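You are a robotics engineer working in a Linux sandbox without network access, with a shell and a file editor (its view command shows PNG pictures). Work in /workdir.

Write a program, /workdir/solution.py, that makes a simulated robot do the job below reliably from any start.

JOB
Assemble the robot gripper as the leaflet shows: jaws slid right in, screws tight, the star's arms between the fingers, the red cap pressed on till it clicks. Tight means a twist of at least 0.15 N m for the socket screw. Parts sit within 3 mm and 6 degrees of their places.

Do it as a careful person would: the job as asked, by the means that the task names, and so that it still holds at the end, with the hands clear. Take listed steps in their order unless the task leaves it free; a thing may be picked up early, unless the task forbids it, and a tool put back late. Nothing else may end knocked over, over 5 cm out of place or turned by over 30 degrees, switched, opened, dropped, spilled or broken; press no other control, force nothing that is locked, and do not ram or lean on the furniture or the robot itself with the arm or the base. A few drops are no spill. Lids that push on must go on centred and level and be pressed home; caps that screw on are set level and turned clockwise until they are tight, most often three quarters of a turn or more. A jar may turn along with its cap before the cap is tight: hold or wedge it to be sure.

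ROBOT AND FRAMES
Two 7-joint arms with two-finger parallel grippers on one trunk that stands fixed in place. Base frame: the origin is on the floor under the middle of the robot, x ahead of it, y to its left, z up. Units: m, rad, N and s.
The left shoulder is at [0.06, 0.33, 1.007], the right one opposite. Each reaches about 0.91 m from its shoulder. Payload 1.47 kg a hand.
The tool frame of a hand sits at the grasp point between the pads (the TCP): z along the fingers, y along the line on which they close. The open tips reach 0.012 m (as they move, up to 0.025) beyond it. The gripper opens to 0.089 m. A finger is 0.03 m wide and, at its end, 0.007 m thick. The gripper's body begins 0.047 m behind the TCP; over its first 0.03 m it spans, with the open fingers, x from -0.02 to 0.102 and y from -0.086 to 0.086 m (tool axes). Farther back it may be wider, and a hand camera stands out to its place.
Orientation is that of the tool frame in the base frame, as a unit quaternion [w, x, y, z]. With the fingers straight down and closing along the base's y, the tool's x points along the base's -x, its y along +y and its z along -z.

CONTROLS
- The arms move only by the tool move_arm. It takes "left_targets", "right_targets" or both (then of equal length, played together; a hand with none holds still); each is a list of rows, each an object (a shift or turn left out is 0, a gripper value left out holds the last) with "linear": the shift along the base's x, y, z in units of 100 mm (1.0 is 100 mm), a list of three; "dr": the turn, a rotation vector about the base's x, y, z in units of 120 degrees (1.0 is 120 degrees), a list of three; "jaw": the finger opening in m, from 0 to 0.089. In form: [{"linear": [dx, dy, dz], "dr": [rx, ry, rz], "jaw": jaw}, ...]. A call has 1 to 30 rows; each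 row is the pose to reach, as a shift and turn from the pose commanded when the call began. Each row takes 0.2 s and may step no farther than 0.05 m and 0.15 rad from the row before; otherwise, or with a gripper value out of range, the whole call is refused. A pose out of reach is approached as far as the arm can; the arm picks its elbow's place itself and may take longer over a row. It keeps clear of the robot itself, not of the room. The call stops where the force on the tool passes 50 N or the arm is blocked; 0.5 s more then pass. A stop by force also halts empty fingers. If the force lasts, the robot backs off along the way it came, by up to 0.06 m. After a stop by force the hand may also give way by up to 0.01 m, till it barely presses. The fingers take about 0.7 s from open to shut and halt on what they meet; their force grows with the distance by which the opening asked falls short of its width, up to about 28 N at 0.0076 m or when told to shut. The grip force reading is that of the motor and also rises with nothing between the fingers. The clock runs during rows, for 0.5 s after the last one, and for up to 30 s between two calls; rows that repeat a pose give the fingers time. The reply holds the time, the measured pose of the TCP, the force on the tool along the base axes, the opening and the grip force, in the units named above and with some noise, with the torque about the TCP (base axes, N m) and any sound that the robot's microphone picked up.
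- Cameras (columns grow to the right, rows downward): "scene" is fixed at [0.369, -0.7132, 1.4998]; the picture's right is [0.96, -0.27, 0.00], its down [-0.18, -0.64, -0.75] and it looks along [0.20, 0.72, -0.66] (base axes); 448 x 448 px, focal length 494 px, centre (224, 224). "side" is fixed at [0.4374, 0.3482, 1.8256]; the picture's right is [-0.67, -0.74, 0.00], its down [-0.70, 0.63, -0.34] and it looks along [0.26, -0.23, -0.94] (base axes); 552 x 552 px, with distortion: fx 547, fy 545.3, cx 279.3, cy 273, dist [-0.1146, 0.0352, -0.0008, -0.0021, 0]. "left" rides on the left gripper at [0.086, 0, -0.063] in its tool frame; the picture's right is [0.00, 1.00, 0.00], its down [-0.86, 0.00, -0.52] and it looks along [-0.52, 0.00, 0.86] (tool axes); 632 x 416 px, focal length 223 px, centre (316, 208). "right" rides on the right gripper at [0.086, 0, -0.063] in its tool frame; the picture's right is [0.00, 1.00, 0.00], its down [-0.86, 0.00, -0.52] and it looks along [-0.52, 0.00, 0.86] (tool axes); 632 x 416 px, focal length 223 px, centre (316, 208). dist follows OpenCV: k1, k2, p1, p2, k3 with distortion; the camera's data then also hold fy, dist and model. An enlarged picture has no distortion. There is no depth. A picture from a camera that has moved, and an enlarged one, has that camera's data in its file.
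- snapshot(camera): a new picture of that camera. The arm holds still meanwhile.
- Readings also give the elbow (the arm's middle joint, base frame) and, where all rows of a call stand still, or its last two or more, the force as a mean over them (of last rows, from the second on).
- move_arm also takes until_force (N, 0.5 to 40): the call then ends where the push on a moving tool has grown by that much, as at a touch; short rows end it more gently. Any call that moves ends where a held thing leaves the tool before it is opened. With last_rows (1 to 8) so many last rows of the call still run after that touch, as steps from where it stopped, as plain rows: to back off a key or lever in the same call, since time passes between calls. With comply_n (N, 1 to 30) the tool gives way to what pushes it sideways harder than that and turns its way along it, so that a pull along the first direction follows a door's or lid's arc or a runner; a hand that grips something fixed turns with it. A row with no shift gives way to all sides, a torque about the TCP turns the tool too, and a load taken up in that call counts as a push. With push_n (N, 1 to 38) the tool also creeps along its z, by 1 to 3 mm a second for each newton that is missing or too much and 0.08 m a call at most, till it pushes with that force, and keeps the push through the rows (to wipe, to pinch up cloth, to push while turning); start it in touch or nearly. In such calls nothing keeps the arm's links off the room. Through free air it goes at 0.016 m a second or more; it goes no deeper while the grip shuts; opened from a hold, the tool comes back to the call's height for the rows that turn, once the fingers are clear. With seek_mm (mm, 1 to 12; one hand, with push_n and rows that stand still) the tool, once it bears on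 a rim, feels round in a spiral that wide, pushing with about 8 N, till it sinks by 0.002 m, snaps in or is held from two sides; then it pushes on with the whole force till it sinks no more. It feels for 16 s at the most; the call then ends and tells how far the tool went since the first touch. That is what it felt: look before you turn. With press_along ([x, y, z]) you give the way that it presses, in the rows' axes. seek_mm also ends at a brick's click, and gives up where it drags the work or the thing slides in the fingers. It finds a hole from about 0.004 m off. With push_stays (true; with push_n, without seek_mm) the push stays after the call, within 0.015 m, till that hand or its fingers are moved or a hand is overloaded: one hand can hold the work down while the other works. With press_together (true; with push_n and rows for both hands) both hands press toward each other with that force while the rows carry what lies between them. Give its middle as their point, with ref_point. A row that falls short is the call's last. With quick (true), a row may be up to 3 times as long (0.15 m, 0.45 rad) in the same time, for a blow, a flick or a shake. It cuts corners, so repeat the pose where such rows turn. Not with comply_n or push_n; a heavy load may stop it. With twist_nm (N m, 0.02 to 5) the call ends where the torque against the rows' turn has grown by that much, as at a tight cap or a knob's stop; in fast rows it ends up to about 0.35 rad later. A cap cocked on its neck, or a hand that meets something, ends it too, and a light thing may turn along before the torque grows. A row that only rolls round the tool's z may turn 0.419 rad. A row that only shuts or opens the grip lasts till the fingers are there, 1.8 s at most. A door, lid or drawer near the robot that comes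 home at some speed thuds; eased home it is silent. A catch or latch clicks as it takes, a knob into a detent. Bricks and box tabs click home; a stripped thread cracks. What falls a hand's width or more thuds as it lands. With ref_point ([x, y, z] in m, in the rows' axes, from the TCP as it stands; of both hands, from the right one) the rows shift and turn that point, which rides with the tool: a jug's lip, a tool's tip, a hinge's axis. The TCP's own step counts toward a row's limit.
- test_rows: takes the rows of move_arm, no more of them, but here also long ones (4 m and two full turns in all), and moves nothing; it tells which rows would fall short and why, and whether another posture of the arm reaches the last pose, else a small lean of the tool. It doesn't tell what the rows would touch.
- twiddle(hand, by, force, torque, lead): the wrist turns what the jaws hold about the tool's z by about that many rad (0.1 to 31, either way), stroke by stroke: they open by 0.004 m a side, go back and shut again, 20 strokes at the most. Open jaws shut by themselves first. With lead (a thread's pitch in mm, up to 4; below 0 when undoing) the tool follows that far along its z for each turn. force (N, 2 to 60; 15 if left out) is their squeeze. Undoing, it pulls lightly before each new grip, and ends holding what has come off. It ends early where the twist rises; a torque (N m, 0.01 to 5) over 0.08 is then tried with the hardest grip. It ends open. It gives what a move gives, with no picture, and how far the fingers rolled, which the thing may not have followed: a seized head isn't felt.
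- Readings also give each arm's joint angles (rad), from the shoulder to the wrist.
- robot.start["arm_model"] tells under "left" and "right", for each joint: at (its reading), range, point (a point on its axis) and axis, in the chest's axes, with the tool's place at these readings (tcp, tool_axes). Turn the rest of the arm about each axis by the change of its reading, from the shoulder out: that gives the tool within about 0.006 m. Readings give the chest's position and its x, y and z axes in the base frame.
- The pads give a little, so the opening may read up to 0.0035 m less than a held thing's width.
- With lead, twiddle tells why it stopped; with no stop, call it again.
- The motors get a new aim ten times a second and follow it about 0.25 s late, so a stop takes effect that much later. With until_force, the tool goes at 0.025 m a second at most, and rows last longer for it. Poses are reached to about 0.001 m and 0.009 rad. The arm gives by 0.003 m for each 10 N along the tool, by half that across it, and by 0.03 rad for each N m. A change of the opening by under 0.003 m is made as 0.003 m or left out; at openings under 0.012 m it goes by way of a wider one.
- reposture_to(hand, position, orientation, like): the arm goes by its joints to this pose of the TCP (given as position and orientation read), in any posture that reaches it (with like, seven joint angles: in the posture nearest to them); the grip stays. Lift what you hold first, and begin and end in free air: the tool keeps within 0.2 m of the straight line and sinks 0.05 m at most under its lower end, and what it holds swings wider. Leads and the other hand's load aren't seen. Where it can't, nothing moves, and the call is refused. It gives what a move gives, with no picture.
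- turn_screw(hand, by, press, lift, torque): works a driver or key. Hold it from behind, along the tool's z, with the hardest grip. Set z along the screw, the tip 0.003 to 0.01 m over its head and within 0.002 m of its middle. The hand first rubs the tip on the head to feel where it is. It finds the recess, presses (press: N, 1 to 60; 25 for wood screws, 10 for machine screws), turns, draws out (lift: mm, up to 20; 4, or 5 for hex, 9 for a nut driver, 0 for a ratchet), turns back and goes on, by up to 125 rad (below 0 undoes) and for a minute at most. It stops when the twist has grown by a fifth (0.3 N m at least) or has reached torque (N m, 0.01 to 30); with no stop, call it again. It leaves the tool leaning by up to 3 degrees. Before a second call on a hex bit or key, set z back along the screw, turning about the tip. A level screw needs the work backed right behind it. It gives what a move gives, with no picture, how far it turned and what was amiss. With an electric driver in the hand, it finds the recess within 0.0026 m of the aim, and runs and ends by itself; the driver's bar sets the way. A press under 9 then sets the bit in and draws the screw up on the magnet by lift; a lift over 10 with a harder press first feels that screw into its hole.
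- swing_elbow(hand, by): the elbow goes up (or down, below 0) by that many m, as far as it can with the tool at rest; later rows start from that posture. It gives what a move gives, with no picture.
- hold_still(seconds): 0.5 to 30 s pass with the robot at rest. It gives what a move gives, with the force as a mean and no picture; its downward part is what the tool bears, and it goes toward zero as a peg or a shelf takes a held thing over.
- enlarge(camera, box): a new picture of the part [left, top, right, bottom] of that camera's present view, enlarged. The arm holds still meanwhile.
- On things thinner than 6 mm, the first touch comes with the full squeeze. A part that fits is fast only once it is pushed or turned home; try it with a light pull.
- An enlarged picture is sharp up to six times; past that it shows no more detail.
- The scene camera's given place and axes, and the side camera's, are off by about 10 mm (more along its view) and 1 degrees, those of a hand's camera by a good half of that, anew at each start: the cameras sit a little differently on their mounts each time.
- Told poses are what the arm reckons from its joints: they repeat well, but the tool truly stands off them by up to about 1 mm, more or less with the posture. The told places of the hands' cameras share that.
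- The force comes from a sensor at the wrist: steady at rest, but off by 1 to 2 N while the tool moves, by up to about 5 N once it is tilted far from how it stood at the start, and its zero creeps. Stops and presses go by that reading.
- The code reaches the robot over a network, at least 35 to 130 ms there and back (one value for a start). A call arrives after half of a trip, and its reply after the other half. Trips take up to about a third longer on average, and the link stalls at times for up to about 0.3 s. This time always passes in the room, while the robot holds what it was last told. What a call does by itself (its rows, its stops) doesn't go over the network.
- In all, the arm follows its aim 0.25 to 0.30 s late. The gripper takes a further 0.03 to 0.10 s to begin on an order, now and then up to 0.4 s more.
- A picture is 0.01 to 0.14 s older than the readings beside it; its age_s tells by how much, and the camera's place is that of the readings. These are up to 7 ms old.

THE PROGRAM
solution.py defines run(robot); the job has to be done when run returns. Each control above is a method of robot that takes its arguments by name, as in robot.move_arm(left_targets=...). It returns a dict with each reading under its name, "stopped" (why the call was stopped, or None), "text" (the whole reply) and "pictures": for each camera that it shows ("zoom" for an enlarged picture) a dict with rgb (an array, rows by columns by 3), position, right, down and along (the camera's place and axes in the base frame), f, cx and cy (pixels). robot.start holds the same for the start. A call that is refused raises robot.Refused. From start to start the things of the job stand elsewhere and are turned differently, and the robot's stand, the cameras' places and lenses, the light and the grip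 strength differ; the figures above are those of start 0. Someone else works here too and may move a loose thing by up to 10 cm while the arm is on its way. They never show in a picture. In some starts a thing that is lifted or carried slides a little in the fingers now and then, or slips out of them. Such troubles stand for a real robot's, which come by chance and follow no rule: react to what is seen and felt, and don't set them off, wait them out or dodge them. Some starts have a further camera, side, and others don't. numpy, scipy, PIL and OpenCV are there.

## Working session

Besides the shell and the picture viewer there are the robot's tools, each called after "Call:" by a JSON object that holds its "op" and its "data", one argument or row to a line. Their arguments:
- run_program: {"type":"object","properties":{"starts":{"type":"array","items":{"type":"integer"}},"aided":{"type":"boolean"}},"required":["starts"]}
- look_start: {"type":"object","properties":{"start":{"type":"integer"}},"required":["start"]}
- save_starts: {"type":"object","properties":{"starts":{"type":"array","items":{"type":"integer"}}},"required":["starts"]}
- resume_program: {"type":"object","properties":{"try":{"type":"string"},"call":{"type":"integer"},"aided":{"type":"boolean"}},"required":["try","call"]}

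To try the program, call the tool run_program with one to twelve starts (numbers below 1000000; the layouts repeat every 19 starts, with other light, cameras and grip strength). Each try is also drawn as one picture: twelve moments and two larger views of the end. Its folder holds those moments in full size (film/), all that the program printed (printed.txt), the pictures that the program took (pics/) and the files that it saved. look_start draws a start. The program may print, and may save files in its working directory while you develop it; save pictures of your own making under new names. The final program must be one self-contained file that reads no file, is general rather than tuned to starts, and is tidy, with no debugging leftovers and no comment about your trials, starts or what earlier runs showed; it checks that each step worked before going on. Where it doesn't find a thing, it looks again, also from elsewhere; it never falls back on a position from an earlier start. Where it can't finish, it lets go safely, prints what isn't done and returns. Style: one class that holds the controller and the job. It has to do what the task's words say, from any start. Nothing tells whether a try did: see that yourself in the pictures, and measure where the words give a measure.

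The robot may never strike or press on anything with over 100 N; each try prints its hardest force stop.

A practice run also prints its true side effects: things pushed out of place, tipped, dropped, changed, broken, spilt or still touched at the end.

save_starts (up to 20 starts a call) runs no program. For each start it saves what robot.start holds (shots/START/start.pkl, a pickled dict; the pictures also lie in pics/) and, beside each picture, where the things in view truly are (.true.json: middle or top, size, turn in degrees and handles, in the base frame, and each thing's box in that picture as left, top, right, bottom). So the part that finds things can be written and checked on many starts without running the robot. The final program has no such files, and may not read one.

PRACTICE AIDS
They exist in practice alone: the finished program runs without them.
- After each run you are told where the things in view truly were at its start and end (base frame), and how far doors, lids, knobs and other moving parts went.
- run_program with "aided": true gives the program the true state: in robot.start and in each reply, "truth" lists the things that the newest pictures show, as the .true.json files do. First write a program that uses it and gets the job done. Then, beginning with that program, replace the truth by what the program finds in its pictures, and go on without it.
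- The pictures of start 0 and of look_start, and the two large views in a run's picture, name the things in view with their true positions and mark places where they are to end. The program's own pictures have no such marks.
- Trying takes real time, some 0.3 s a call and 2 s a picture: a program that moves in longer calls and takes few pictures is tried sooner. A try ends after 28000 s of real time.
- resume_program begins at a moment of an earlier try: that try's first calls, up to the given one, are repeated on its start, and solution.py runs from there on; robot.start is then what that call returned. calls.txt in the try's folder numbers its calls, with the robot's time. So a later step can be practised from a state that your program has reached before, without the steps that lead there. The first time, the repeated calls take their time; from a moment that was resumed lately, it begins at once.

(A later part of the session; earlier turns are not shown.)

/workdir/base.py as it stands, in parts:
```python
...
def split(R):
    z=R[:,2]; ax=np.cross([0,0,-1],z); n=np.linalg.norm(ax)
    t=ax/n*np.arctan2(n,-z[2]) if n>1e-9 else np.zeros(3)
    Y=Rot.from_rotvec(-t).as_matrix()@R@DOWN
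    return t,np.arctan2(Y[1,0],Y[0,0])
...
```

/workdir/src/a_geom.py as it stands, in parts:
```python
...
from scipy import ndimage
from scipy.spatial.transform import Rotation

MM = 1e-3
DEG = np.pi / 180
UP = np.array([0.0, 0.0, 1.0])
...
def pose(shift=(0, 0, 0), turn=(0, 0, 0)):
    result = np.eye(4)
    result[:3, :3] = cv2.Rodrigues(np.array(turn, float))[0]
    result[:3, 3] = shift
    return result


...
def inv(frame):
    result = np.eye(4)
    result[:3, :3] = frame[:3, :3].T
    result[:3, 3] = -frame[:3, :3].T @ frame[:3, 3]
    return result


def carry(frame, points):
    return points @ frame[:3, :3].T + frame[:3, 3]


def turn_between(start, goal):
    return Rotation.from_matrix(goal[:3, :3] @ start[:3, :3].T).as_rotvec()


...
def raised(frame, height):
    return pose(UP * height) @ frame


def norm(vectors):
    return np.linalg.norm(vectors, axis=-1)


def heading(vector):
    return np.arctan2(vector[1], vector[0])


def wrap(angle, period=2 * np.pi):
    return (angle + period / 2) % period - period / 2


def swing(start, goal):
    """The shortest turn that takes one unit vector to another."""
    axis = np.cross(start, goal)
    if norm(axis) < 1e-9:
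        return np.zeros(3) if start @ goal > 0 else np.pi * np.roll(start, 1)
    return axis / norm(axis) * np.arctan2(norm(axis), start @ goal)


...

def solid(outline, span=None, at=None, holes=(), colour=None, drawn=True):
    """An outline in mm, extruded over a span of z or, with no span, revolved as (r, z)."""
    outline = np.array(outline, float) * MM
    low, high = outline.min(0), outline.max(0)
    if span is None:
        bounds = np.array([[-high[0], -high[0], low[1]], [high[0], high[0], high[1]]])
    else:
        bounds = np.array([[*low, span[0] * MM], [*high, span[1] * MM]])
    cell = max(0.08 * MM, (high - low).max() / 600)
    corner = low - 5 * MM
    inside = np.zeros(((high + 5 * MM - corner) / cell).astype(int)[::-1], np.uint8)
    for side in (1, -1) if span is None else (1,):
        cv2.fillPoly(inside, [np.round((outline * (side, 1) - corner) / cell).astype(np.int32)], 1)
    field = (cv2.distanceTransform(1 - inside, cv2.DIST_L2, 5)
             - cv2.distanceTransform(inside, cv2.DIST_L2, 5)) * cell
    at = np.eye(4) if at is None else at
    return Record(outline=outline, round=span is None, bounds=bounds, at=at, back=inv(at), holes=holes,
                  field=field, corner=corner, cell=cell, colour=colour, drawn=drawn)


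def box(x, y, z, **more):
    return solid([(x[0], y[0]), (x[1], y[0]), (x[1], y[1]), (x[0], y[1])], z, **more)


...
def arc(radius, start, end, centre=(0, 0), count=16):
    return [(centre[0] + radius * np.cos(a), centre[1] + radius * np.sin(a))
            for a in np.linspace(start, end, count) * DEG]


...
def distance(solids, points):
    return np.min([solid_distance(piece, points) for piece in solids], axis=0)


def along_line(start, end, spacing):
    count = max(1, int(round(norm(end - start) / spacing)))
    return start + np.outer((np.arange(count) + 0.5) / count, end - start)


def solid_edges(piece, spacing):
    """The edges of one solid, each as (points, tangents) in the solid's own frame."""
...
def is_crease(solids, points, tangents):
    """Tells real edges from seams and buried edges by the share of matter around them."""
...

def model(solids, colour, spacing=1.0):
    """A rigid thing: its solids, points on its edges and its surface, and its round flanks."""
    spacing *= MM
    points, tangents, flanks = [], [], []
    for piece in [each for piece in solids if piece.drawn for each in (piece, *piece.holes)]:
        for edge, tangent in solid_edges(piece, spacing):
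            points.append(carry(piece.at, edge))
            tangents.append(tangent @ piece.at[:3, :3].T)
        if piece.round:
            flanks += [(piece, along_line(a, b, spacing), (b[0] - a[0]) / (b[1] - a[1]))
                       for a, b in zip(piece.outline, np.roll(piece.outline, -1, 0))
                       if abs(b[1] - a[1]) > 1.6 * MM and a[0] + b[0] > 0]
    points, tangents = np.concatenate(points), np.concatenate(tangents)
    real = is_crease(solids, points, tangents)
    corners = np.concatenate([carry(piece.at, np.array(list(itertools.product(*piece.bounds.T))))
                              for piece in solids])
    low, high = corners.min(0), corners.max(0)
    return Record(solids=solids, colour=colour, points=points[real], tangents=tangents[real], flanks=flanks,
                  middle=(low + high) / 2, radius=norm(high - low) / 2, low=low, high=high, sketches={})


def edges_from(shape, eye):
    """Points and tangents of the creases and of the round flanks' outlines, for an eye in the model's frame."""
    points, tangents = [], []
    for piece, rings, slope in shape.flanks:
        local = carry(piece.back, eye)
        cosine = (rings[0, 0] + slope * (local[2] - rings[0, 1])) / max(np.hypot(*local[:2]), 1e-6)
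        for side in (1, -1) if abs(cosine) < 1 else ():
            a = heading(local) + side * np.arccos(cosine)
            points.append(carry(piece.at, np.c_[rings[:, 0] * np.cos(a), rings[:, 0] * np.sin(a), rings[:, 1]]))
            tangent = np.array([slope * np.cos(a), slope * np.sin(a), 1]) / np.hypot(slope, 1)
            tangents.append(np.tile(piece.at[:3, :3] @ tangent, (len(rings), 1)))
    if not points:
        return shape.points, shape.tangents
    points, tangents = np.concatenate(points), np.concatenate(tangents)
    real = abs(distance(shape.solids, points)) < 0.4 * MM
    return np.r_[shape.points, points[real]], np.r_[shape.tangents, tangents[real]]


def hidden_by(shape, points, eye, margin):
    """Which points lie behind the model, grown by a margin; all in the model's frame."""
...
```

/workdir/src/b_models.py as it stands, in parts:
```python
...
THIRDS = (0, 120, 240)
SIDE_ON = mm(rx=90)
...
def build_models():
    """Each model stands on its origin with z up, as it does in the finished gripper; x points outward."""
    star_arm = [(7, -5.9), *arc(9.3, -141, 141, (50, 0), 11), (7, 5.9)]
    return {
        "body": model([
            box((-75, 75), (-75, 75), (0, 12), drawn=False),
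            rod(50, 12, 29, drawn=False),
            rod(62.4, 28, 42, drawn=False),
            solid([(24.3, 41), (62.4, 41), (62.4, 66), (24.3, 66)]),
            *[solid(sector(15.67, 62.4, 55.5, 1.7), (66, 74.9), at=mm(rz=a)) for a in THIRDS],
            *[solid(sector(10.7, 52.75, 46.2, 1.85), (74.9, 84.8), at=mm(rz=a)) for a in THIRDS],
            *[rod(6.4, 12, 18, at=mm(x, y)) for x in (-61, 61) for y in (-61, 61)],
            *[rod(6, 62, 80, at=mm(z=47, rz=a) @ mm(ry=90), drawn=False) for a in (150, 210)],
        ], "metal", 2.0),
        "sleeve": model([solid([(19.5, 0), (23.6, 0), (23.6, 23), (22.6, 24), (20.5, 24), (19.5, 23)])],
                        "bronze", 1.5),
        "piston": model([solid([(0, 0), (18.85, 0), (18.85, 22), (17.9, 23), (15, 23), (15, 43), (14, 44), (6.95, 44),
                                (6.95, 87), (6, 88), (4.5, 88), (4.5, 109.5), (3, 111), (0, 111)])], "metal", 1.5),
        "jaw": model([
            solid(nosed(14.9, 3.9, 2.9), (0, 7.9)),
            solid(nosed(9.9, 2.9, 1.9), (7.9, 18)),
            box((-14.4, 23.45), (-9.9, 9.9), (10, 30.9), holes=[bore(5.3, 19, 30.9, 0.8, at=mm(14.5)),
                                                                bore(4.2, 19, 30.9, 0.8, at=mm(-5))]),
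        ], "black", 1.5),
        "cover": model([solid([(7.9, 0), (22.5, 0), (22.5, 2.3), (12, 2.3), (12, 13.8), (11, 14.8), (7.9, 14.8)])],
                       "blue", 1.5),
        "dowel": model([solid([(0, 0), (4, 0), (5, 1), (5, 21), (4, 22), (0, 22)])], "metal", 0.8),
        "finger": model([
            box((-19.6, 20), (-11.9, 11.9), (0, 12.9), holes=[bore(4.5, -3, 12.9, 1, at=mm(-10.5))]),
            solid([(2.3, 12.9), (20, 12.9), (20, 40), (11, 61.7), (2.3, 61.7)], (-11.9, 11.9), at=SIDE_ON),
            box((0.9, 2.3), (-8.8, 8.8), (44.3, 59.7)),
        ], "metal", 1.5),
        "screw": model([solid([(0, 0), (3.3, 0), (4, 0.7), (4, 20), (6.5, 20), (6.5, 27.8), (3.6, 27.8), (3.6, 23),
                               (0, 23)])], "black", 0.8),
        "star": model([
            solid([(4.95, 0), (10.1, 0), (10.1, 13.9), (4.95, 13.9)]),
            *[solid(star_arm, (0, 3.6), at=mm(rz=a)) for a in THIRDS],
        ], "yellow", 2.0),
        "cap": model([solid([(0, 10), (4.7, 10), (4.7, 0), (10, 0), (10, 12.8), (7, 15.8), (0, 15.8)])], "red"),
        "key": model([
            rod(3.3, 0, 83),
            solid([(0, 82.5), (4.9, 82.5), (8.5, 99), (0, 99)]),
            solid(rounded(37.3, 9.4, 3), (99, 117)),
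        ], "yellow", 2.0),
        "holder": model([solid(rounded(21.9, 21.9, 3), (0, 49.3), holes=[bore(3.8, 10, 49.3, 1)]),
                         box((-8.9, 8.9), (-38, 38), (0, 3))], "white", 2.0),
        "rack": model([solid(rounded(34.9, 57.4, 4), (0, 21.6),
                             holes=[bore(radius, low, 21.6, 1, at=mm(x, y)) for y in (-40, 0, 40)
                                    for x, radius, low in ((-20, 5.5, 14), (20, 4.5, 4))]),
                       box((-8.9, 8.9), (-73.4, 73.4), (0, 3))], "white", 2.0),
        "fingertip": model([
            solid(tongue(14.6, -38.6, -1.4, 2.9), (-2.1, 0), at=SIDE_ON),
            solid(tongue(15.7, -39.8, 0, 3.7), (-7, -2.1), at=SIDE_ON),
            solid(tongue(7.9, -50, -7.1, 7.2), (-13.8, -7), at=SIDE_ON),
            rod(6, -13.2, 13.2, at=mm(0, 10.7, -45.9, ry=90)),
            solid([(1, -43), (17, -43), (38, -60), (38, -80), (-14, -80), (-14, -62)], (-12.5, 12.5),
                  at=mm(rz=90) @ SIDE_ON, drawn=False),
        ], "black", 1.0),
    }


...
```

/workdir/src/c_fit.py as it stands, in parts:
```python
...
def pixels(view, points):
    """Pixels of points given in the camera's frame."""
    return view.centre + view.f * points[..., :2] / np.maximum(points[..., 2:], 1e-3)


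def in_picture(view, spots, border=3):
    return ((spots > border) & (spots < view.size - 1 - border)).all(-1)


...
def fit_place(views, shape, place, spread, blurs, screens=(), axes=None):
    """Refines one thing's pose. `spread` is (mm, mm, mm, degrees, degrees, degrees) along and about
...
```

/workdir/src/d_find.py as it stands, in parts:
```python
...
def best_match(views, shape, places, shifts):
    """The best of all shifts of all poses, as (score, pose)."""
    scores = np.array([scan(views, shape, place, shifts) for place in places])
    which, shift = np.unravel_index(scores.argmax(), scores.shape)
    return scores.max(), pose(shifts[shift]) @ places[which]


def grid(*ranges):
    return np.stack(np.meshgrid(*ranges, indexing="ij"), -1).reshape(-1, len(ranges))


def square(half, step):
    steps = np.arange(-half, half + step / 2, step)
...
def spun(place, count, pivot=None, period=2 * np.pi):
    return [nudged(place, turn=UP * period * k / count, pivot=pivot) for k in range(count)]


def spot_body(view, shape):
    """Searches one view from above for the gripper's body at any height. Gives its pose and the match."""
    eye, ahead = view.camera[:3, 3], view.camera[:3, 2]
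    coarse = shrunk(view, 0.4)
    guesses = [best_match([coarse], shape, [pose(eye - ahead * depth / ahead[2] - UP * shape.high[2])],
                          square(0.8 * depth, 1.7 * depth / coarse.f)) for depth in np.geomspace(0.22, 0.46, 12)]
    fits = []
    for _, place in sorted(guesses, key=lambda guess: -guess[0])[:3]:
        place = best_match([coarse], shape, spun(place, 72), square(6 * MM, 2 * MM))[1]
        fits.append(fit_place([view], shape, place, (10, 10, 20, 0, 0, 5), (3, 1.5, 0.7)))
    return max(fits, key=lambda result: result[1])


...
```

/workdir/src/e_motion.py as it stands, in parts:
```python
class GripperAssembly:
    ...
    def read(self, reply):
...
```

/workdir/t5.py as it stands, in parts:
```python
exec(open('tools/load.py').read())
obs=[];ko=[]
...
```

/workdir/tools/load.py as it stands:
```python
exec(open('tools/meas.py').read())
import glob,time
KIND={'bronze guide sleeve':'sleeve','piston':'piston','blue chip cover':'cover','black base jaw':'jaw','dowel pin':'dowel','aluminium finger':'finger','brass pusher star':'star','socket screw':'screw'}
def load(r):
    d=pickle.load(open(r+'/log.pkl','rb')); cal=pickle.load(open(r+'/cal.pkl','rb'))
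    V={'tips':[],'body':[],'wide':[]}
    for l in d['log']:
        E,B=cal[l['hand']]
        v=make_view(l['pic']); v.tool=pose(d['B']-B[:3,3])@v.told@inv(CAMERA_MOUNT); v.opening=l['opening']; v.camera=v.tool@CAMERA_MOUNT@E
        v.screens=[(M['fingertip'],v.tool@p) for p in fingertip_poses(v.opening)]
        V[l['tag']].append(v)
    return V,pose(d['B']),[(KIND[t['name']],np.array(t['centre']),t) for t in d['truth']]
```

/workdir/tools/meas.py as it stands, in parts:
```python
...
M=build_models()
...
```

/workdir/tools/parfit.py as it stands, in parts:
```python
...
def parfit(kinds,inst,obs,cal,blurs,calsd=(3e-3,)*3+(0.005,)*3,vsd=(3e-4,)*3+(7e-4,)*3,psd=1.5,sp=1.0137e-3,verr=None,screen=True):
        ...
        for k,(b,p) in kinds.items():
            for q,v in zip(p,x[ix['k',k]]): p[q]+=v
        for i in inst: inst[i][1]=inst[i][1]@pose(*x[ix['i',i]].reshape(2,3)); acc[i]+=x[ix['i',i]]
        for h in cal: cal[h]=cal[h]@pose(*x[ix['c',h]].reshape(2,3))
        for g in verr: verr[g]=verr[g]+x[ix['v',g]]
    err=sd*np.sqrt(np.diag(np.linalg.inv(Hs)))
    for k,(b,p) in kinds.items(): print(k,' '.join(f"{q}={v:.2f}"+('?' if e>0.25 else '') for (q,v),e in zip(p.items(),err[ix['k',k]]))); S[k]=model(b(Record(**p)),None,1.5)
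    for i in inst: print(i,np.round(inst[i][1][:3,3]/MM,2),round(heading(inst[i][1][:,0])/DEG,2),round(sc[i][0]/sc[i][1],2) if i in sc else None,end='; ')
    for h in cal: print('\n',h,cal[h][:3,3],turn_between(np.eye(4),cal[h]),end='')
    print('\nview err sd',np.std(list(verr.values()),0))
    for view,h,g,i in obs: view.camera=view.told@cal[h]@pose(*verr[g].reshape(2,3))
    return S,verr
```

View /workdir/v/a.png

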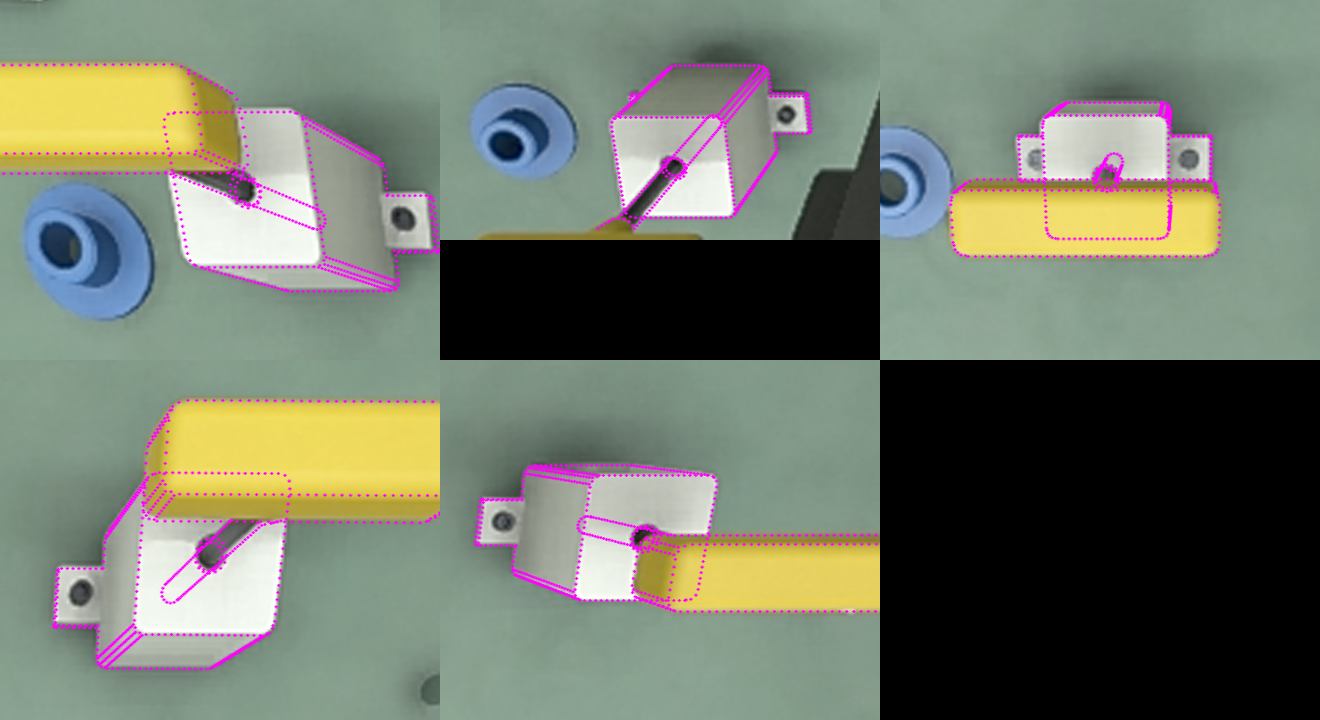

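```bash
cd /workdir && python3 - <<'E'
s=open('src/d_find.py').read()
s=s.replace('''        fits.append(fit_place([view], shape, place, (10, 10, 20, 0, 0, 5), (3, 1.5, 0.7)))
''','''        fits += [fit_place([view], shape, each, (10, 10, 20, 0, 0, 5), (3, 1.5, 0.7)) for each in spun(place, 3)]
''')
s+='''

COLOURS = ("seen", "stuff", "bright", "black", "blue", "yellow", "red")
CELL = 3 * MM


def colour_maps(view):
    """For each of COLOURS, the pixels that have it. The green mat is the reference for light and cast."""
    if view.colours is None:
        rgb = cv2.GaussianBlur(view.rgb.astype(np.float32), (0, 0), 0.6) + 6
        green = (rgb[..., 1] > 1.08 * rgb[..., 0]) & (rgb[..., 1] > 1.05 * rgb[..., 2])
        mat = np.median(rgb[green], axis=0) if green.mean() > 0.05 else rgb.mean() * np.array([0.95, 1.1, 0.92])
        logs = np.log(rgb / mat)
        red, blue, light = logs[..., 0] - logs[..., 1], logs[..., 2] - logs[..., 1], logs[..., 1]
        grey = np.hypot(red - 0.16, blue - 0.19) < 0.15
        stuff = (np.hypot(red, blue) > 0.11) | (light > 0.42) | (light < -1.0)
        view.colours = np.stack([np.ones_like(grey), stuff, grey & (light > -0.1),
                                 (grey & (light < 0.2)) | (light < -0.9), blue - red > 0.35,
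                                 (red - blue > 0.2) | (light > 0.6), red > 0.55], -1)
        view.colours[silhouette(view, view.screens, 4)] = False
    return view.colours


def silhouette(view, things, margin):
    """The pixels that the (model, pose) things cover, with a margin in pixels."""
    mask = np.zeros(view.size[::-1], np.uint8)
    for shape, place in things:
        for piece in shape.solids:
            local = carry(inv(view.camera) @ place @ piece.at, piece.hull)
            local[:, 2] = np.maximum(local[:, 2], 0.01)
            cv2.fillConvexPoly(mask, cv2.convexHull(np.round(pixels(view, local)).astype(np.int32)), 1)
    return cv2.dilate(mask, np.ones((2 * margin + 1,) * 2)) > 0


class Survey:
    """What several views tell about the bench: where it is bare, and the space that things may fill."""

    def __init__(self, views, corner, extent):
        self.views, self.corner = views, np.array(corner)
        self.size = np.round(np.array(extent) / CELL).astype(int)
        maps = [colour_maps(view).copy() for view in views]
        seen, stuff = self.count([each[..., :2].astype(np.uint8) for each in maps], 0)
        self.bare = seen - stuff >= np.maximum(0.5 * seen, 1.5)
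        labels = ndimage.label(ndimage.binary_opening(self.bare, iterations=3))[0]
        rim = cv2.convexHull(np.argwhere(labels == np.bincount(labels.ravel())[1:].argmax() + 1))[:, 0]
        on_bench = cv2.erode(cv2.fillConvexPoly(np.zeros_like(seen), rim[:, ::-1], 1), None) > 0
        top = Record(solids=[Record(at=np.eye(4), hull=np.c_[rim, 0 * rim[:, 0]] * CELL)])
        for view, each in zip(views, maps):
            each[~ndimage.binary_erosion(silhouette(view, [(top, pose(corner))], 0), iterations=3, border_value=1)] = 0
        pairs, cells = [each[..., :2].astype(np.uint8) for each in maps], []
        for layer in range(self.size[2]):
            seen, stuff = self.count(pairs, layer)
            filled = np.argwhere(on_bench & (stuff >= np.maximum(0.6 * seen, 2)))
            cells.append(np.c_[filled, np.full(len(filled), layer)])
        self.cells = np.concatenate(cells)
        self.points = self.corner + self.cells * CELL
        self.spots, self.flags = [], []
        for view, each in zip(views, maps):
            spots = pixels(view, carry(inv(view.camera), self.points))
            shown = in_picture(view, spots, 0)[:, None]
            self.spots.append(tuple((spots[:, ::-1] * shown + 0.5).astype(np.int16).T))
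            self.flags.append(each[self.spots[-1]] & shown)
        self.flags = np.array(self.flags)
        self.votes = self.flags.sum(0, dtype=np.uint8)
        self.fresh = self.flags[..., 1].copy()

    def count(self, maps, layer):
        """For each cell of a layer, in how many views each channel of the maps is set."""
        total = np.zeros((*self.size[:2], 2), np.uint8)
        for view, each in zip(self.views, maps):
            plane = inv(view.camera)[:3] @ pose(self.corner + UP * layer * CELL)
            lens = np.array([[view.f, 0, view.centre[0]], [0, view.f, view.centre[1]], [0, 0, 1]])
            total += cv2.warpPerspective(each, lens @ (plane[:, [1, 0, 3]] * (CELL, CELL, 1)), tuple(self.size[1::-1]),
                                         flags=cv2.INTER_NEAREST | cv2.WARP_INVERSE_MAP)
        return cv2.split(total)

    def explain(self, shape, place):
        for view, spots, fresh in zip(self.views, self.spots, self.fresh):
            fresh &= ~silhouette(view, [(shape, place)], 2)[spots]

    def guesses(self, shape, rest, known):
        """Poses of a model in one way of resting where its colour and its edges show, the best first."""
        colour = COLOURS.index(shape.colour)
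        cells = self.cells[(self.votes[:, colour] >= 0.45 * self.votes[:, 0])
                           & (self.flags[..., colour] & self.fresh).any(0)]
        found = []
        for place in spun(rest.place, rest.yaws, np.zeros(3), rest.period):
            feet = (cells[:, None] - np.round(carry(place, rest.marks) / CELL).astype(int)).reshape(-1, 3)
            feet = feet[((feet >= 0) & (feet < self.size)).all(1)]
            feet, count = np.unique(np.ravel_multi_index(feet.T, self.size), return_counts=True)
            feet = np.array(np.unravel_index(feet[count >= 0.5 * len(rest.marks)], self.size)).T
            gap = clearance(known, self.corner + feet * CELL)
            feet = feet[(gap > -2.5 * MM) & ((feet[:, 2] == 0) | (gap < 2.5 * MM))]
            tiles = feet // 14 @ (1, 100, 10000)
            for tile in np.unique(tiles):
                spots = self.corner + feet[tiles == tile] * CELL
                start = pose(spots.mean(0)) @ place
                found.append(best_match(self.views_of(shape, start), shape, [start], spots - spots.mean(0)))
        return sorted(found, key=lambda guess: -guess[0])

    def views_of(self, shape, place):
        """The nearest views that have a pose in their picture."""
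        middle = carry(place, shape.middle)
        views = []
        for view in sorted(self.views, key=lambda view: norm(view.camera[:3, 3] - middle)):
            spot = pixels(view, (middle - view.camera[:3, 3]) @ view.camera[:3, :3])
            if len(views) < 5 and in_picture(view, spot) and view.colours[int(spot[1]), int(spot[0]), 0]:
                views.append(view)
        return views

    def find(self, shape, count, known):
        """Up to so many poses of a model, apart from the known (model, pose) things."""
        fits = []
        for number, rest in enumerate(shape.rests):
            tried = []
            for score, place in self.guesses(shape, rest, known):
                near = [other for other in tried if norm(carry(other - place, shape.middle)) < 0.5 * shape.radius]
                if score < 0.15 or len(tried) > 3 + 3 * count:
                    break
                if len(near) < 2 and all(norm(turn_between(other, place)) > 0.7 for other in near):
                    tried.append(place)
                    place, score = fit_place(self.views_of(shape, place), shape, place, (3, 3, 1, 0, 0, 8), (2, 1),
                                             known)
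                    fits.append((score - 0.05 * (number > 0), place))
            chosen = []
            for score, place in sorted(fits, key=lambda each: -each[0]):
                others = known + [(shape, other) for _, other in chosen]
                if score > 0.3 and (clearance(others, carry(place, shape.skin)) < -1 * MM).mean() < 0.1 and all(
                        norm(carry(other - place, shape.middle)) > 0.5 * shape.radius for _, other in chosen):
                    chosen.append((score, place))
            self.debug = [(round(s, 2), np.round(carry(p, shape.middle), 3)) for s, p in chosen[count:count + 1]]
            if len(chosen) >= count and chosen[count - 1][0] > 0.55:
                break
        return chosen[:count]
'''
open('src/d_find.py','w').write(s)

s=open('src/a_geom.py').read()
s=s.replace('''def solid(outline, span=None, at=None, holes=(), colour=None, drawn=True):''','''def solid(outline, span=None, at=None, holes=(), drawn=True):''')
s=s.replace('''    if span is None:
        bounds = np.array([[-high[0], -high[0], low[1]], [high[0], high[0], high[1]]])
    else:
        bounds = np.array([[*low, span[0] * MM], [*high, span[1] * MM]])
''','''    if span is None:
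        hull = np.array([(x, y, z) for radius, z in outline for x, y in arc(radius, 0, 360, count=25)])
    else:
        hull = np.array([(x, y, z * MM) for x, y in outline for z in span])
''')
s=s.replace('''    return Record(outline=outline, round=span is None, bounds=bounds, at=at, back=inv(at), holes=holes,
                  field=field, corner=corner, cell=cell, colour=colour, drawn=drawn)''','''    return Record(outline=outline, round=span is None, hull=hull, bounds=np.array([hull.min(0), hull.max(0)]),
                  at=at, back=inv(at), holes=holes, field=field, corner=corner, cell=cell, drawn=drawn)''')
a=s.index('def model(solids'); b=s.index('def edges_from')
s=s[:a]+'''def skin_of(solids, spacing):
    """Points all over the surface."""
    clouds = []
    for piece in solids:
        rim = np.concatenate([piece.outline] + [along_line(a, b, spacing) for a, b in
                                                zip(piece.outline, np.roll(piece.outline, -1, 0))
                                                if norm(b - a) > spacing])
        if piece.round:
            cloud = [(x, y, z) for radius, z in rim for x, y in arc(radius, 0, 360, count=int(7 * radius / spacing) + 1)]
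        else:
            x, y, z = (np.linspace(a, b, int((b - a) / spacing) + 2) for a, b in piece.bounds.T)
            cloud = np.r_[[(*point, height) for point in rim for height in z], grid(x, y, z[[0, -1]])]
        clouds.append(carry(piece.at, np.array(cloud)))
    points = np.concatenate(clouds)
    return points[abs(distance(solids, points)) < 0.7 * MM]


def model(solids, colour=None, spacing=1.0, folds=1, flips=False):
    """A rigid thing: its solids, points on its edges and its surface, and its round flanks. It looks the
    same `folds` times in a turn about z (0 if it is round) and, if it `flips`, also upside down."""
    spacing *= MM
    points, tangents, flanks = [], [], []
    for piece in [each for piece in solids if piece.drawn for each in (piece, *piece.holes)]:
        for edge, tangent in solid_edges(piece, spacing):
            points.append(carry(piece.at, edge))
            tangents.append(tangent @ piece.at[:3, :3].T)
        if piece.round:
            flanks += [(piece, along_line(a, b, spacing), (b[0] - a[0]) / (b[1] - a[1]))
                       for a, b in zip(piece.outline, np.roll(piece.outline, -1, 0))
                       if abs(b[1] - a[1]) > 1.6 * MM and a[0] + b[0] > 0]
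    points, tangents = np.concatenate(points), np.concatenate(tangents)
    real = is_crease(solids, points, tangents)
    skin = skin_of(solids, 2.2 * spacing)
    hull = np.concatenate([carry(piece.at, piece.hull) for piece in solids])
    low, high = hull.min(0), hull.max(0)
    middle = (low + high) / 2 * (1 if folds == 1 else UP)
    shape = Record(solids=solids, colour=colour, points=points[real], tangents=tangents[real], flanks=flanks,
                   skin=skin, hull=hull, middle=middle, radius=norm(hull - middle).max(), low=low, high=high,
                   folds=folds, flips=flips, sketches={})
    shape.rests = rests_of(shape) if colour else []
    return shape


def rests_of(shape):
    """The ways in which a model can rest on a plane, upright first, each with marks on its upper side."""
    inner = grid(*(np.linspace(a, b, 21) for a, b in zip(shape.low, shape.high)))
    centre = inner[distance(shape.solids, inner) < 0].mean(0)
    downs = [-UP]
    for down in ConvexHull(shape.hull).equations[:, :3]:
        bearing = wrap(heading(down) + 0.1, 2 * np.pi / shape.folds) - 0.1 if shape.folds else 0
        down = np.array([norm(down[:2]) * np.cos(bearing), norm(down[:2]) * np.sin(bearing), down[2]])
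        if all(down @ other < 0.99 for other in downs) and not (shape.flips and down[2] > 0.1):
            tipped = carry(pose(turn=swing(UP, down)), np.c_[arc(0.06, 0, 360), np.ones(16)])
            heights = ((shape.hull - centre) @ np.r_[[down], tipped / norm(tipped)[:, None]].T).max(0)
            downs += [down] * int(heights[0] < heights.min() + 0.06 * MM)
    rests = []
    for down in downs:
        place = pose(turn=swing(down, -UP)) @ pose(-shape.middle)
        place = raised(place, -carry(place, shape.hull)[:, 2].min())
        marks = shape.skin[(distance(shape.solids, shape.skin + down * MM) < -0.6 * MM)
                           & ~hidden_by(shape, shape.skin, shape.middle - down, -0.25 * MM)]
        folds = shape.folds if abs(down[2]) > 0.99 else 1 + shape.flips
        width = norm(carry(place, shape.hull)[:, :2]).max()
        rests.append(Record(place=place, marks=marks[np.linspace(0, len(marks) - 1, 12).astype(int)],
                            period=2 * np.pi / max(folds, 1),
                            yaws=int(max(width / (0.9 * MM), 24) / folds) if folds else 1))
    return rests


def clearance(things, points, limit=0.02):
    """The distance from each point to the nearest of the (model, pose) things, up to a limit."""
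    result = np.full(len(points), limit)
    for shape, place in things:
        near = np.flatnonzero(((points - carry(place, shape.middle)) ** 2).sum(1) < (shape.radius + limit) ** 2)
        local = carry(inv(place), points[near])
        inside = ((local > shape.low - limit) & (local < shape.high + limit)).all(1)
        if inside.any():
            result[near[inside]] = np.minimum(result[near[inside]], distance(shape.solids, local[inside]))
    return result


'''+s[b:]
s=s.replace('''def along_line(start''','''def grid(*ranges):
    return np.stack(np.meshgrid(*ranges, indexing="ij"), -1).reshape(-1, len(ranges))


def along_line(start''')
s=s.replace("from scipy.spatial.transform","from scipy.spatial import ConvexHull\nfrom scipy.spatial.transform")
open('src/a_geom.py','w').write(s)
s=open('src/d_find.py').read()
s=s.replace('''def grid(*ranges):
    return np.stack(np.meshgrid(*ranges, indexing="ij"), -1).reshape(-1, len(ranges))


''','')
open('src/d_find.py','w').write(s)
s=open('src/b_models.py').read()
s=s.replace('box((-75, 75), (-75, 75), (0, 12), drawn=False)','box((-74, 74), (-74, 74), (0, 12), drawn=False)')
s=s.replace('], "metal", 2.0),\n        "sleeve"','], spacing=2.0),\n        "sleeve"').replace('"bronze", 1.5)','"yellow", 1.5, folds=0, flips=True)').replace('(0, 111)])], "metal", 1.5)','(0, 111)])],\n                        "bright", 1.5, folds=0)')
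s=s.replace('"blue", 1.5)','"blue", 1.5, folds=0)').replace('"metal", 0.8)','"bright", 0.8,\n                       folds=0, flips=True)').replace('"metal", 1.5','"bright", 1.5').replace('"black", 0.8)','"black", 0.8, folds=0)')
s=s.replace('''for a in THIRDS],
        ], "yellow", 2.0)''','''for a in THIRDS],
        ], "yellow", 1.5, folds=3)''').replace('"red")','"red",\n                     folds=0)').replace('], "yellow", 2.0)','], "yellow", 2.0, folds=2)').replace('"white", 2.0),\n        "rack"','"bright", 2.0, folds=2),\n        "rack"').replace('"white", 2.0)','"bright", 2.0)').replace('], "black", 1.0),','], spacing=1.1),')
open('src/b_models.py','w').write(s)
E
cat > t6.py <<'E'
exec(open('tools/load.py').read())
if len(sys.argv)<2:
  for k,m in M.items(): print(k,len(m.skin),[(np.round(-r.place[2,:3],2).tolist(),r.yaws) for r in m.rests])
for r in sys.argv[1:] or sorted(glob.glob('runs/008_*'))[:1]:
    V,B,T=load(r); t=time.time()
    S=Survey(V['wide'],B[:3,3]-(0.36,0.7,0),(0.75,1.4,0.135)); print(r,len(S.cells),round(time.time()-t,1))
    known=[(M['body'],B)]; S.explain(*known[0])
    for kind,n in (('rack',1),('holder',1),('key',1),('star',1),('piston',1),('finger',3),('jaw',3),('sleeve',1),('cover',1),('cap',1),('screw',3),('dowel',3)):
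        t=time.time(); F=S.find(M[kind],n,known); o=''
        for s,p in F:
            known.append((M[kind],p)); S.explain(M[kind],p); c=carry(p,(M[kind].low+M[kind].high)/2)
            tr=[(norm(C-c),tt) for k,C,tt in T if k==kind]
            if tr:
                e,tt=min(tr,key=lambda x:x[0]); o+=f' [{s:.2f} e={e/MM:.1f} tilt={np.arccos(min(p[2,2],1))/DEG:.0f}'+(f" dyaw={wrap(heading(p[:3,0])-tt['yaw']*DEG)/DEG:.0f}]" if kind in('jaw','finger') else ']')
            else: o+=f' [{s:.2f} {np.round((p[:3,3]-B[:3,3])/MM)} {heading(p[:3,0])/DEG:.0f} {p[2,2]:.1f}]'
        print(' ',kind,o,S.debug,round(time.time()-t,1))
E
python3 t6.py
```

```text
body 9782 []
sleeve 975 [([-0.0, -0.0, -1.0], 1), ([1.0, -0.0, -0.0], 14)]
piston 1188 [([-0.0, -0.0, -1.0], 1), ([0.99, -0.0, 0.16], 65), ([-0.0, -0.0, 1.0], 1)]
jaw 1367 [([-0.0, -0.0, -1.0], 30), ([-0.0, -0.0, 1.0], 30), ([-0.82, 0.0, 0.57], 31), ([1.0, 0.0, -0.0], 24), ([0.0, 0.98, 0.21], 33), ([0.0, -0.98, 0.21], 33), ([-1.0, 0.0, -0.0], 24)]
cover 595 [([-0.0, -0.0, -1.0], 1), ([0.71, -0.0, 0.7], 26), ([-0.0, -0.0, 1.0], 1)]
dowel 326 [([-0.0, -0.0, -1.0], 1), ([1.0, -0.0, -0.0], 12)]
finger 1145 [([-0.0, -0.0, -1.0], 25), ([-0.0, -0.0, 1.0], 25), ([0.0, 1.0, -0.0], 40), ([0.0, -1.0, -0.0], 40), ([1.0, 0.0, -0.0], 36), ([-0.92, -0.0, 0.4], 42)]
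screw 546 [([-0.0, -0.0, -1.0], 1), ([0.99, -0.0, -0.13], 24), ([-0.0, -0.0, 1.0], 1)]
star 1166 [([-0.0, -0.0, -1.0], 21), ([-0.0, -0.0, 1.0], 21)]
cap 540 [([-0.0, -0.0, -1.0], 1), ([1.0, -0.0, -0.0], 24), ([0.71, -0.0, 0.7], 24), ([-0.0, -0.0, 1.0], 1)]
key 723 [([-0.0, -0.0, -1.0], 21), ([0.0, -1.0, -0.06], 77), ([0.95, 0.0, -0.32], 75), ([1.0, 0.0, -0.0], 65), ([-0.0, -0.0, 1.0], 21)]
holder 1093 [([-0.0, -0.0, -1.0], 21), ([0.37, 0.9, 0.23], 43), ([0.37, -0.9, 0.23], 43), ([1.0, 0.0, -0.0], 50), ([0.0, -0.94, 0.33], 40), ([-0.0, -0.0, 1.0], 21)]
rack 1808 [([-0.0, -0.0, -1.0], 82), ([-1.0, -0.0, -0.0], 82), ([1.0, 0.0, -0.0], 82), ([-0.0, -0.0, 1.0], 82)]
fingertip 3312 []
runs/008_start100 568818 2.9
  rack  [0.66 [-114. -244.    1.] 0 1.0] [(np.float64(0.3), array([ 0.346, -0.284,  0.751]))] 98.1
  holder  [0.64 [ 106. -274.    1.] 0 1.0] [] 20.8
  key  [0.70 [ 105. -275.   10.] 90 1.0] [] 10.6
  star  [0.74 e=23.0 tilt=0] [] 16.0
  piston  [0.62 e=1.1 tilt=0] [] 1.1
  finger  [0.61 e=0.4 tilt=0 dyaw=1] [0.58 e=1.0 tilt=0 dyaw=1] [0.54 e=0.8 tilt=0 dyaw=0] [] 207.5
  jaw  [0.64 e=1.1 tilt=0 dyaw=1] [0.63 e=1.6 tilt=0 dyaw=1] [0.61 e=1.3 tilt=0 dyaw=0] [(np.float64(0.33), array([ 0.652, -0.133,  0.754]))] 5.6
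  sleeve  [0.70 e=1.2 tilt=0] [] 1.6
  cover  [0.64 e=0.8 tilt=0] [] 0.3
  cap  [0.81 [ -16. -227.    1.] 0 1.0] [] 0.4
  screw  [] 4.2
  dowel  [0.73 e=0.9 tilt=0] [0.73 e=1.1 tilt=0] [0.65 e=1.6 tilt=0] [] 1.8
```

```bash
cd /workdir && python3 - <<'E'
s=open('src/d_find.py').read()
a=s.index('class Survey')
s=s[:a]+'''def count_cells(survey, maps, layer):
    """For each cell of a layer, how many views see it and how many of them see something there."""
    total = np.zeros((*survey.size[:2], 2), np.uint8)
    for view, each in zip(survey.views, maps):
        plane = inv(view.camera)[:3] @ pose(survey.corner + UP * layer * CELL)
        lens = np.array([[view.f, 0, view.centre[0]], [0, view.f, view.centre[1]], [0, 0, 1]])
        total += cv2.warpPerspective(each, lens @ (plane[:, [1, 0, 3]] * (CELL, CELL, 1)), total.shape[1::-1],
                                     flags=cv2.INTER_NEAREST | cv2.WARP_INVERSE_MAP)
    return cv2.split(total)


def biggest(mask, least_width):
    """The convex outline (cells) of the mask's biggest patch that is so wide, or None."""
    patches = ndimage.label(cv2.morphologyEx(mask.astype(np.uint8), cv2.MORPH_OPEN, np.ones((least_width,) * 2)))[0]
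    if not patches.any():
        return None
    return cv2.convexHull(np.argwhere(patches == np.bincount(patches.ravel())[1:].argmax() + 1))[:, 0]


def leaflet_stand(survey, covered):
    """The leaflet as a wedge that leans back from the near edge of the biggest covered patch."""
    rim = biggest(covered, 21)
    if rim is None:
        return []
    ends = max(zip(rim, np.roll(rim, -1, 0)), key=lambda ends: ends[0][1] - ends[1][1])
    half = norm(ends[0] - ends[1]) * CELL / MM / 2 + 12
    wedge = solid([(0, 0), (260, 0), (260, 275), (145, 275)], (-half, half), at=SIDE_ON)
    return [(model([wedge], spacing=30), pose(survey.corner + np.r_[np.mean(ends, 0), 0] * CELL,
                                              UP * (heading(ends[0] - ends[1]) - np.pi / 2)))] * int(half > 100)


def survey_of(views, corner, extent, known):
    """What the views tell of a box on the bench: where the mat is bare, and the cells that things may fill."""
    survey = Record(views=views, corner=corner, size=np.round(np.array(extent) / CELL).astype(int))
    maps = [colour_maps(view)[..., :2].astype(np.uint8) for view in views]
    seen, stuff = count_cells(survey, maps, 0)
    survey.bare = seen - stuff >= np.maximum(0.5 * seen, 1)
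    rim = biggest(survey.bare, 7)
    on_bench = cv2.erode(cv2.fillConvexPoly(np.zeros_like(seen), rim[:, ::-1], 1), None) > 0
    floor = corner + grid(range(seen.shape[0]), range(seen.shape[1]), [0]) * CELL
    free = clearance(known, floor).reshape(seen.shape) > 5 * MM
    survey.stands = leaflet_stand(survey, on_bench & free & (seen - stuff <= 0.2 * seen) & (seen > 0))
    mat = Record(solids=[Record(at=np.eye(4), hull=np.c_[rim, np.zeros(len(rim))] * CELL)])
    for view, each in zip(views, maps):
        each[~ndimage.binary_erosion(silhouette(view, [(mat, pose(corner))], 0), iterations=3, border_value=1)] = 0
        each[silhouette(view, [thing for thing in known + survey.stands if thing[0].radius > 0.15], 1)] = 0
    cells = []
    for layer in range(survey.size[2]):
        seen, stuff = count_cells(survey, maps, layer)
        filled = np.argwhere(on_bench & (stuff >= np.maximum(0.6 * seen, 2)))
        cells.append(np.c_[filled, np.full(len(filled), layer)])
    survey.cells = np.concatenate(cells)
    survey.spots, flags = [], []
    for view, each in zip(views, maps):
        spots = pixels(view, carry(inv(view.camera), corner + survey.cells * CELL))
        shown = in_picture(view, spots, 0)[:, None]
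        survey.spots.append(tuple((spots[:, ::-1] * shown + 0.5).astype(np.int16).T))
        flags.append(view.colours[survey.spots[-1]] & shown & (each[survey.spots[-1]][:, :1] > 0))
    survey.unexplained = np.array(flags)
    survey.votes = survey.unexplained.sum(0, dtype=np.uint8)
    for shape, place in known:
        explain(survey, shape, place)
    return survey


def explain(survey, shape, place):
    """Strikes from the survey what a known thing accounts for."""
    for view, spots, unexplained in zip(survey.views, survey.spots, survey.unexplained):
        covered = silhouette(view, [(shape, place)], 2)[spots]
        unexplained[covered, 1] = unexplained[covered, COLOURS.index(shape.colour or "stuff")] = False
    survey.unexplained[:, clearance([(shape, place)], survey.corner + survey.cells * CELL, 3 * MM) < 2 * MM] = False


def views_of(survey, point):
    """The nearest views that have a point in their picture."""
    views = []
    for view in sorted(survey.views, key=lambda view: norm(view.camera[:3, 3] - point)):
        spot = pixels(view, (point - view.camera[:3, 3]) @ view.camera[:3, :3])
        if len(views) < 5 and in_picture(view, spot) and view.colours[int(spot[1]), int(spot[0]), 0]:
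            views.append(view)
    return views


def guesses(survey, shape, rest, known):
    """Poses of a model in one way of resting where its colour and its edges show, the best first."""
    colour = COLOURS.index(shape.colour)
    cells = survey.cells[(survey.votes[:, colour] >= 0.45 * survey.votes[:, 0])
                         & survey.unexplained[..., colour].any(0)]
    found = []
    for place in spun(rest.place, rest.yaws, np.zeros(3), rest.period):
        feet = (cells[:, None] - np.round(carry(place, rest.marks) / CELL).astype(int)).reshape(-1, 3)
        feet = feet[((feet >= 0) & (feet < survey.size)).all(1)]
        feet, count = np.unique(np.ravel_multi_index(feet.T, survey.size), return_counts=True)
        feet = np.array(np.unravel_index(feet[count >= 0.5 * len(rest.marks)], survey.size)).T
        gap = clearance(known, survey.corner + feet * CELL)
        feet = feet[(gap > -2.5 * MM) & ((feet[:, 2] == 0) | (gap < 2.5 * MM))]
        tiles = feet // 20 @ (1, 100, 10000)
        for tile in np.unique(tiles):
            spots = survey.corner + feet[tiles == tile] * CELL
            start = pose(spots.mean(0)) @ place
            found.append(best_match(views_of(survey, carry(start, shape.middle)), shape, [start],
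                                    spots - spots.mean(0)))
    return sorted(found, key=lambda guess: -guess[0])


def find_things(survey, shape, count, known):
    """Up to so many (match, pose) of a model, apart from the known (model, pose) things."""
    def apart(first, second):
        return norm(carry(first - second, shape.middle)) > 0.6 * shape.radius

    fits, chosen = [], []
    for number, rest in enumerate(shape.rests):
        tried = []
        for score, place in guesses(survey, shape, rest, known):
            near = [other for other in tried if not apart(other, place)]
            if score < 0.15 or len(tried) > 3 + 3 * count:
                break
            if len(near) < 2 and all(norm(turn_between(other, place)) > 0.7 for other in near):
                tried.append(place)
                place, score = fit_place(views_of(survey, carry(place, shape.middle)), shape, place,
                                         (3, 3, 1, 0, 0, 8), (2, 1), known)
                fits.append((score - 0.05 * (number > 0), place))
        chosen = []
        for score, place in sorted(fits, key=lambda each: -each[0]):
            others = known + [(shape, other) for _, other in chosen]
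            if score > 0.3 and all(apart(other, place) for _, other in chosen) and (
                    clearance(others, carry(place, shape.skin)) < -1 * MM).mean() < 0.1:
                chosen.append((score, place))
        survey.debug = [(round(float(s), 2), np.round(carry(p, shape.middle), 3).tolist()) for s, p in chosen[count:count + 1]] #DEV
        if len(chosen) >= count and chosen[count - 1][0] > 0.5:
            break
    return chosen[:count]


def strangers(survey):
    """Blocks around whatever else stands on the bench."""
    filled = np.zeros(survey.size, bool)
    solid_cells = (survey.unexplained[..., 1].sum(0) >= 2) & (survey.votes[:, 1] >= 0.85 * survey.votes[:, 0])
    filled[tuple(survey.cells[solid_cells].T)] = True
    patches, count = ndimage.label(ndimage.binary_opening(filled[..., 1:4].all(-1), np.ones((3, 3))))
    blocks = []
    for patch in (patches == label + 1 for label in range(count)):
        height = (np.quantile(filled[patch].sum(1), 0.7) + 2) * CELL
        rim = cv2.convexHull(np.argwhere(ndimage.binary_dilation(patch)))[:, 0] * CELL
        blocks.append((model([solid(rim / MM, (0, height / MM))], spacing=8), pose(survey.corner)))
    return blocks
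'''
open('src/d_find.py','w').write(s)
s=open('t6.py').read()
s=s.replace("S=Survey(V['wide'],B[:3,3]-(0.36,0.7,0),(0.75,1.4,0.135)); print(r,len(S.cells),round(time.time()-t,1))","S=survey_of(V['wide'],B[:3,3]-(0.36,0.7,0),(0.75,1.4,0.135),[(M['body'],B)]); print(r,len(S.cells),round(time.time()-t,1),[(p[:3,3]-B[:3,3],round(heading(p[:3,0])/DEG),m.high[1]) for m,p in S.stands])")
s=s.replace("known=[(M['body'],B)]; S.explain(*known[0])","known=[(M['body'],B)]+S.stands").replace("S.find(M","find_things(S,M").replace("S.explain(M","explain(S,M").replace("if len(sys.argv)<2:","if 0:").replace("[:1]:",":")
s=s.replace("print(' ',kind,o,S.debug,round(time.time()-t,1))","print(' ',kind,o.replace(' tilt=0','').replace(' dyaw=0','').replace(' dyaw=-0',''),S.debug or '',round(time.time()-t),end=';')")
s+="    print('\\n  strangers',[(np.round(carry(p,m.middle)-B[:3,3],3),np.round(m.high-m.low,3)) for m,p in strangers(S)])\n"
open('t6.py','w').write(s)
E
python3 t6.py
```

```text
Still running in the background as job /tmp/bash_jobs.1000/c1c065f6f92d (pid 2111).
```

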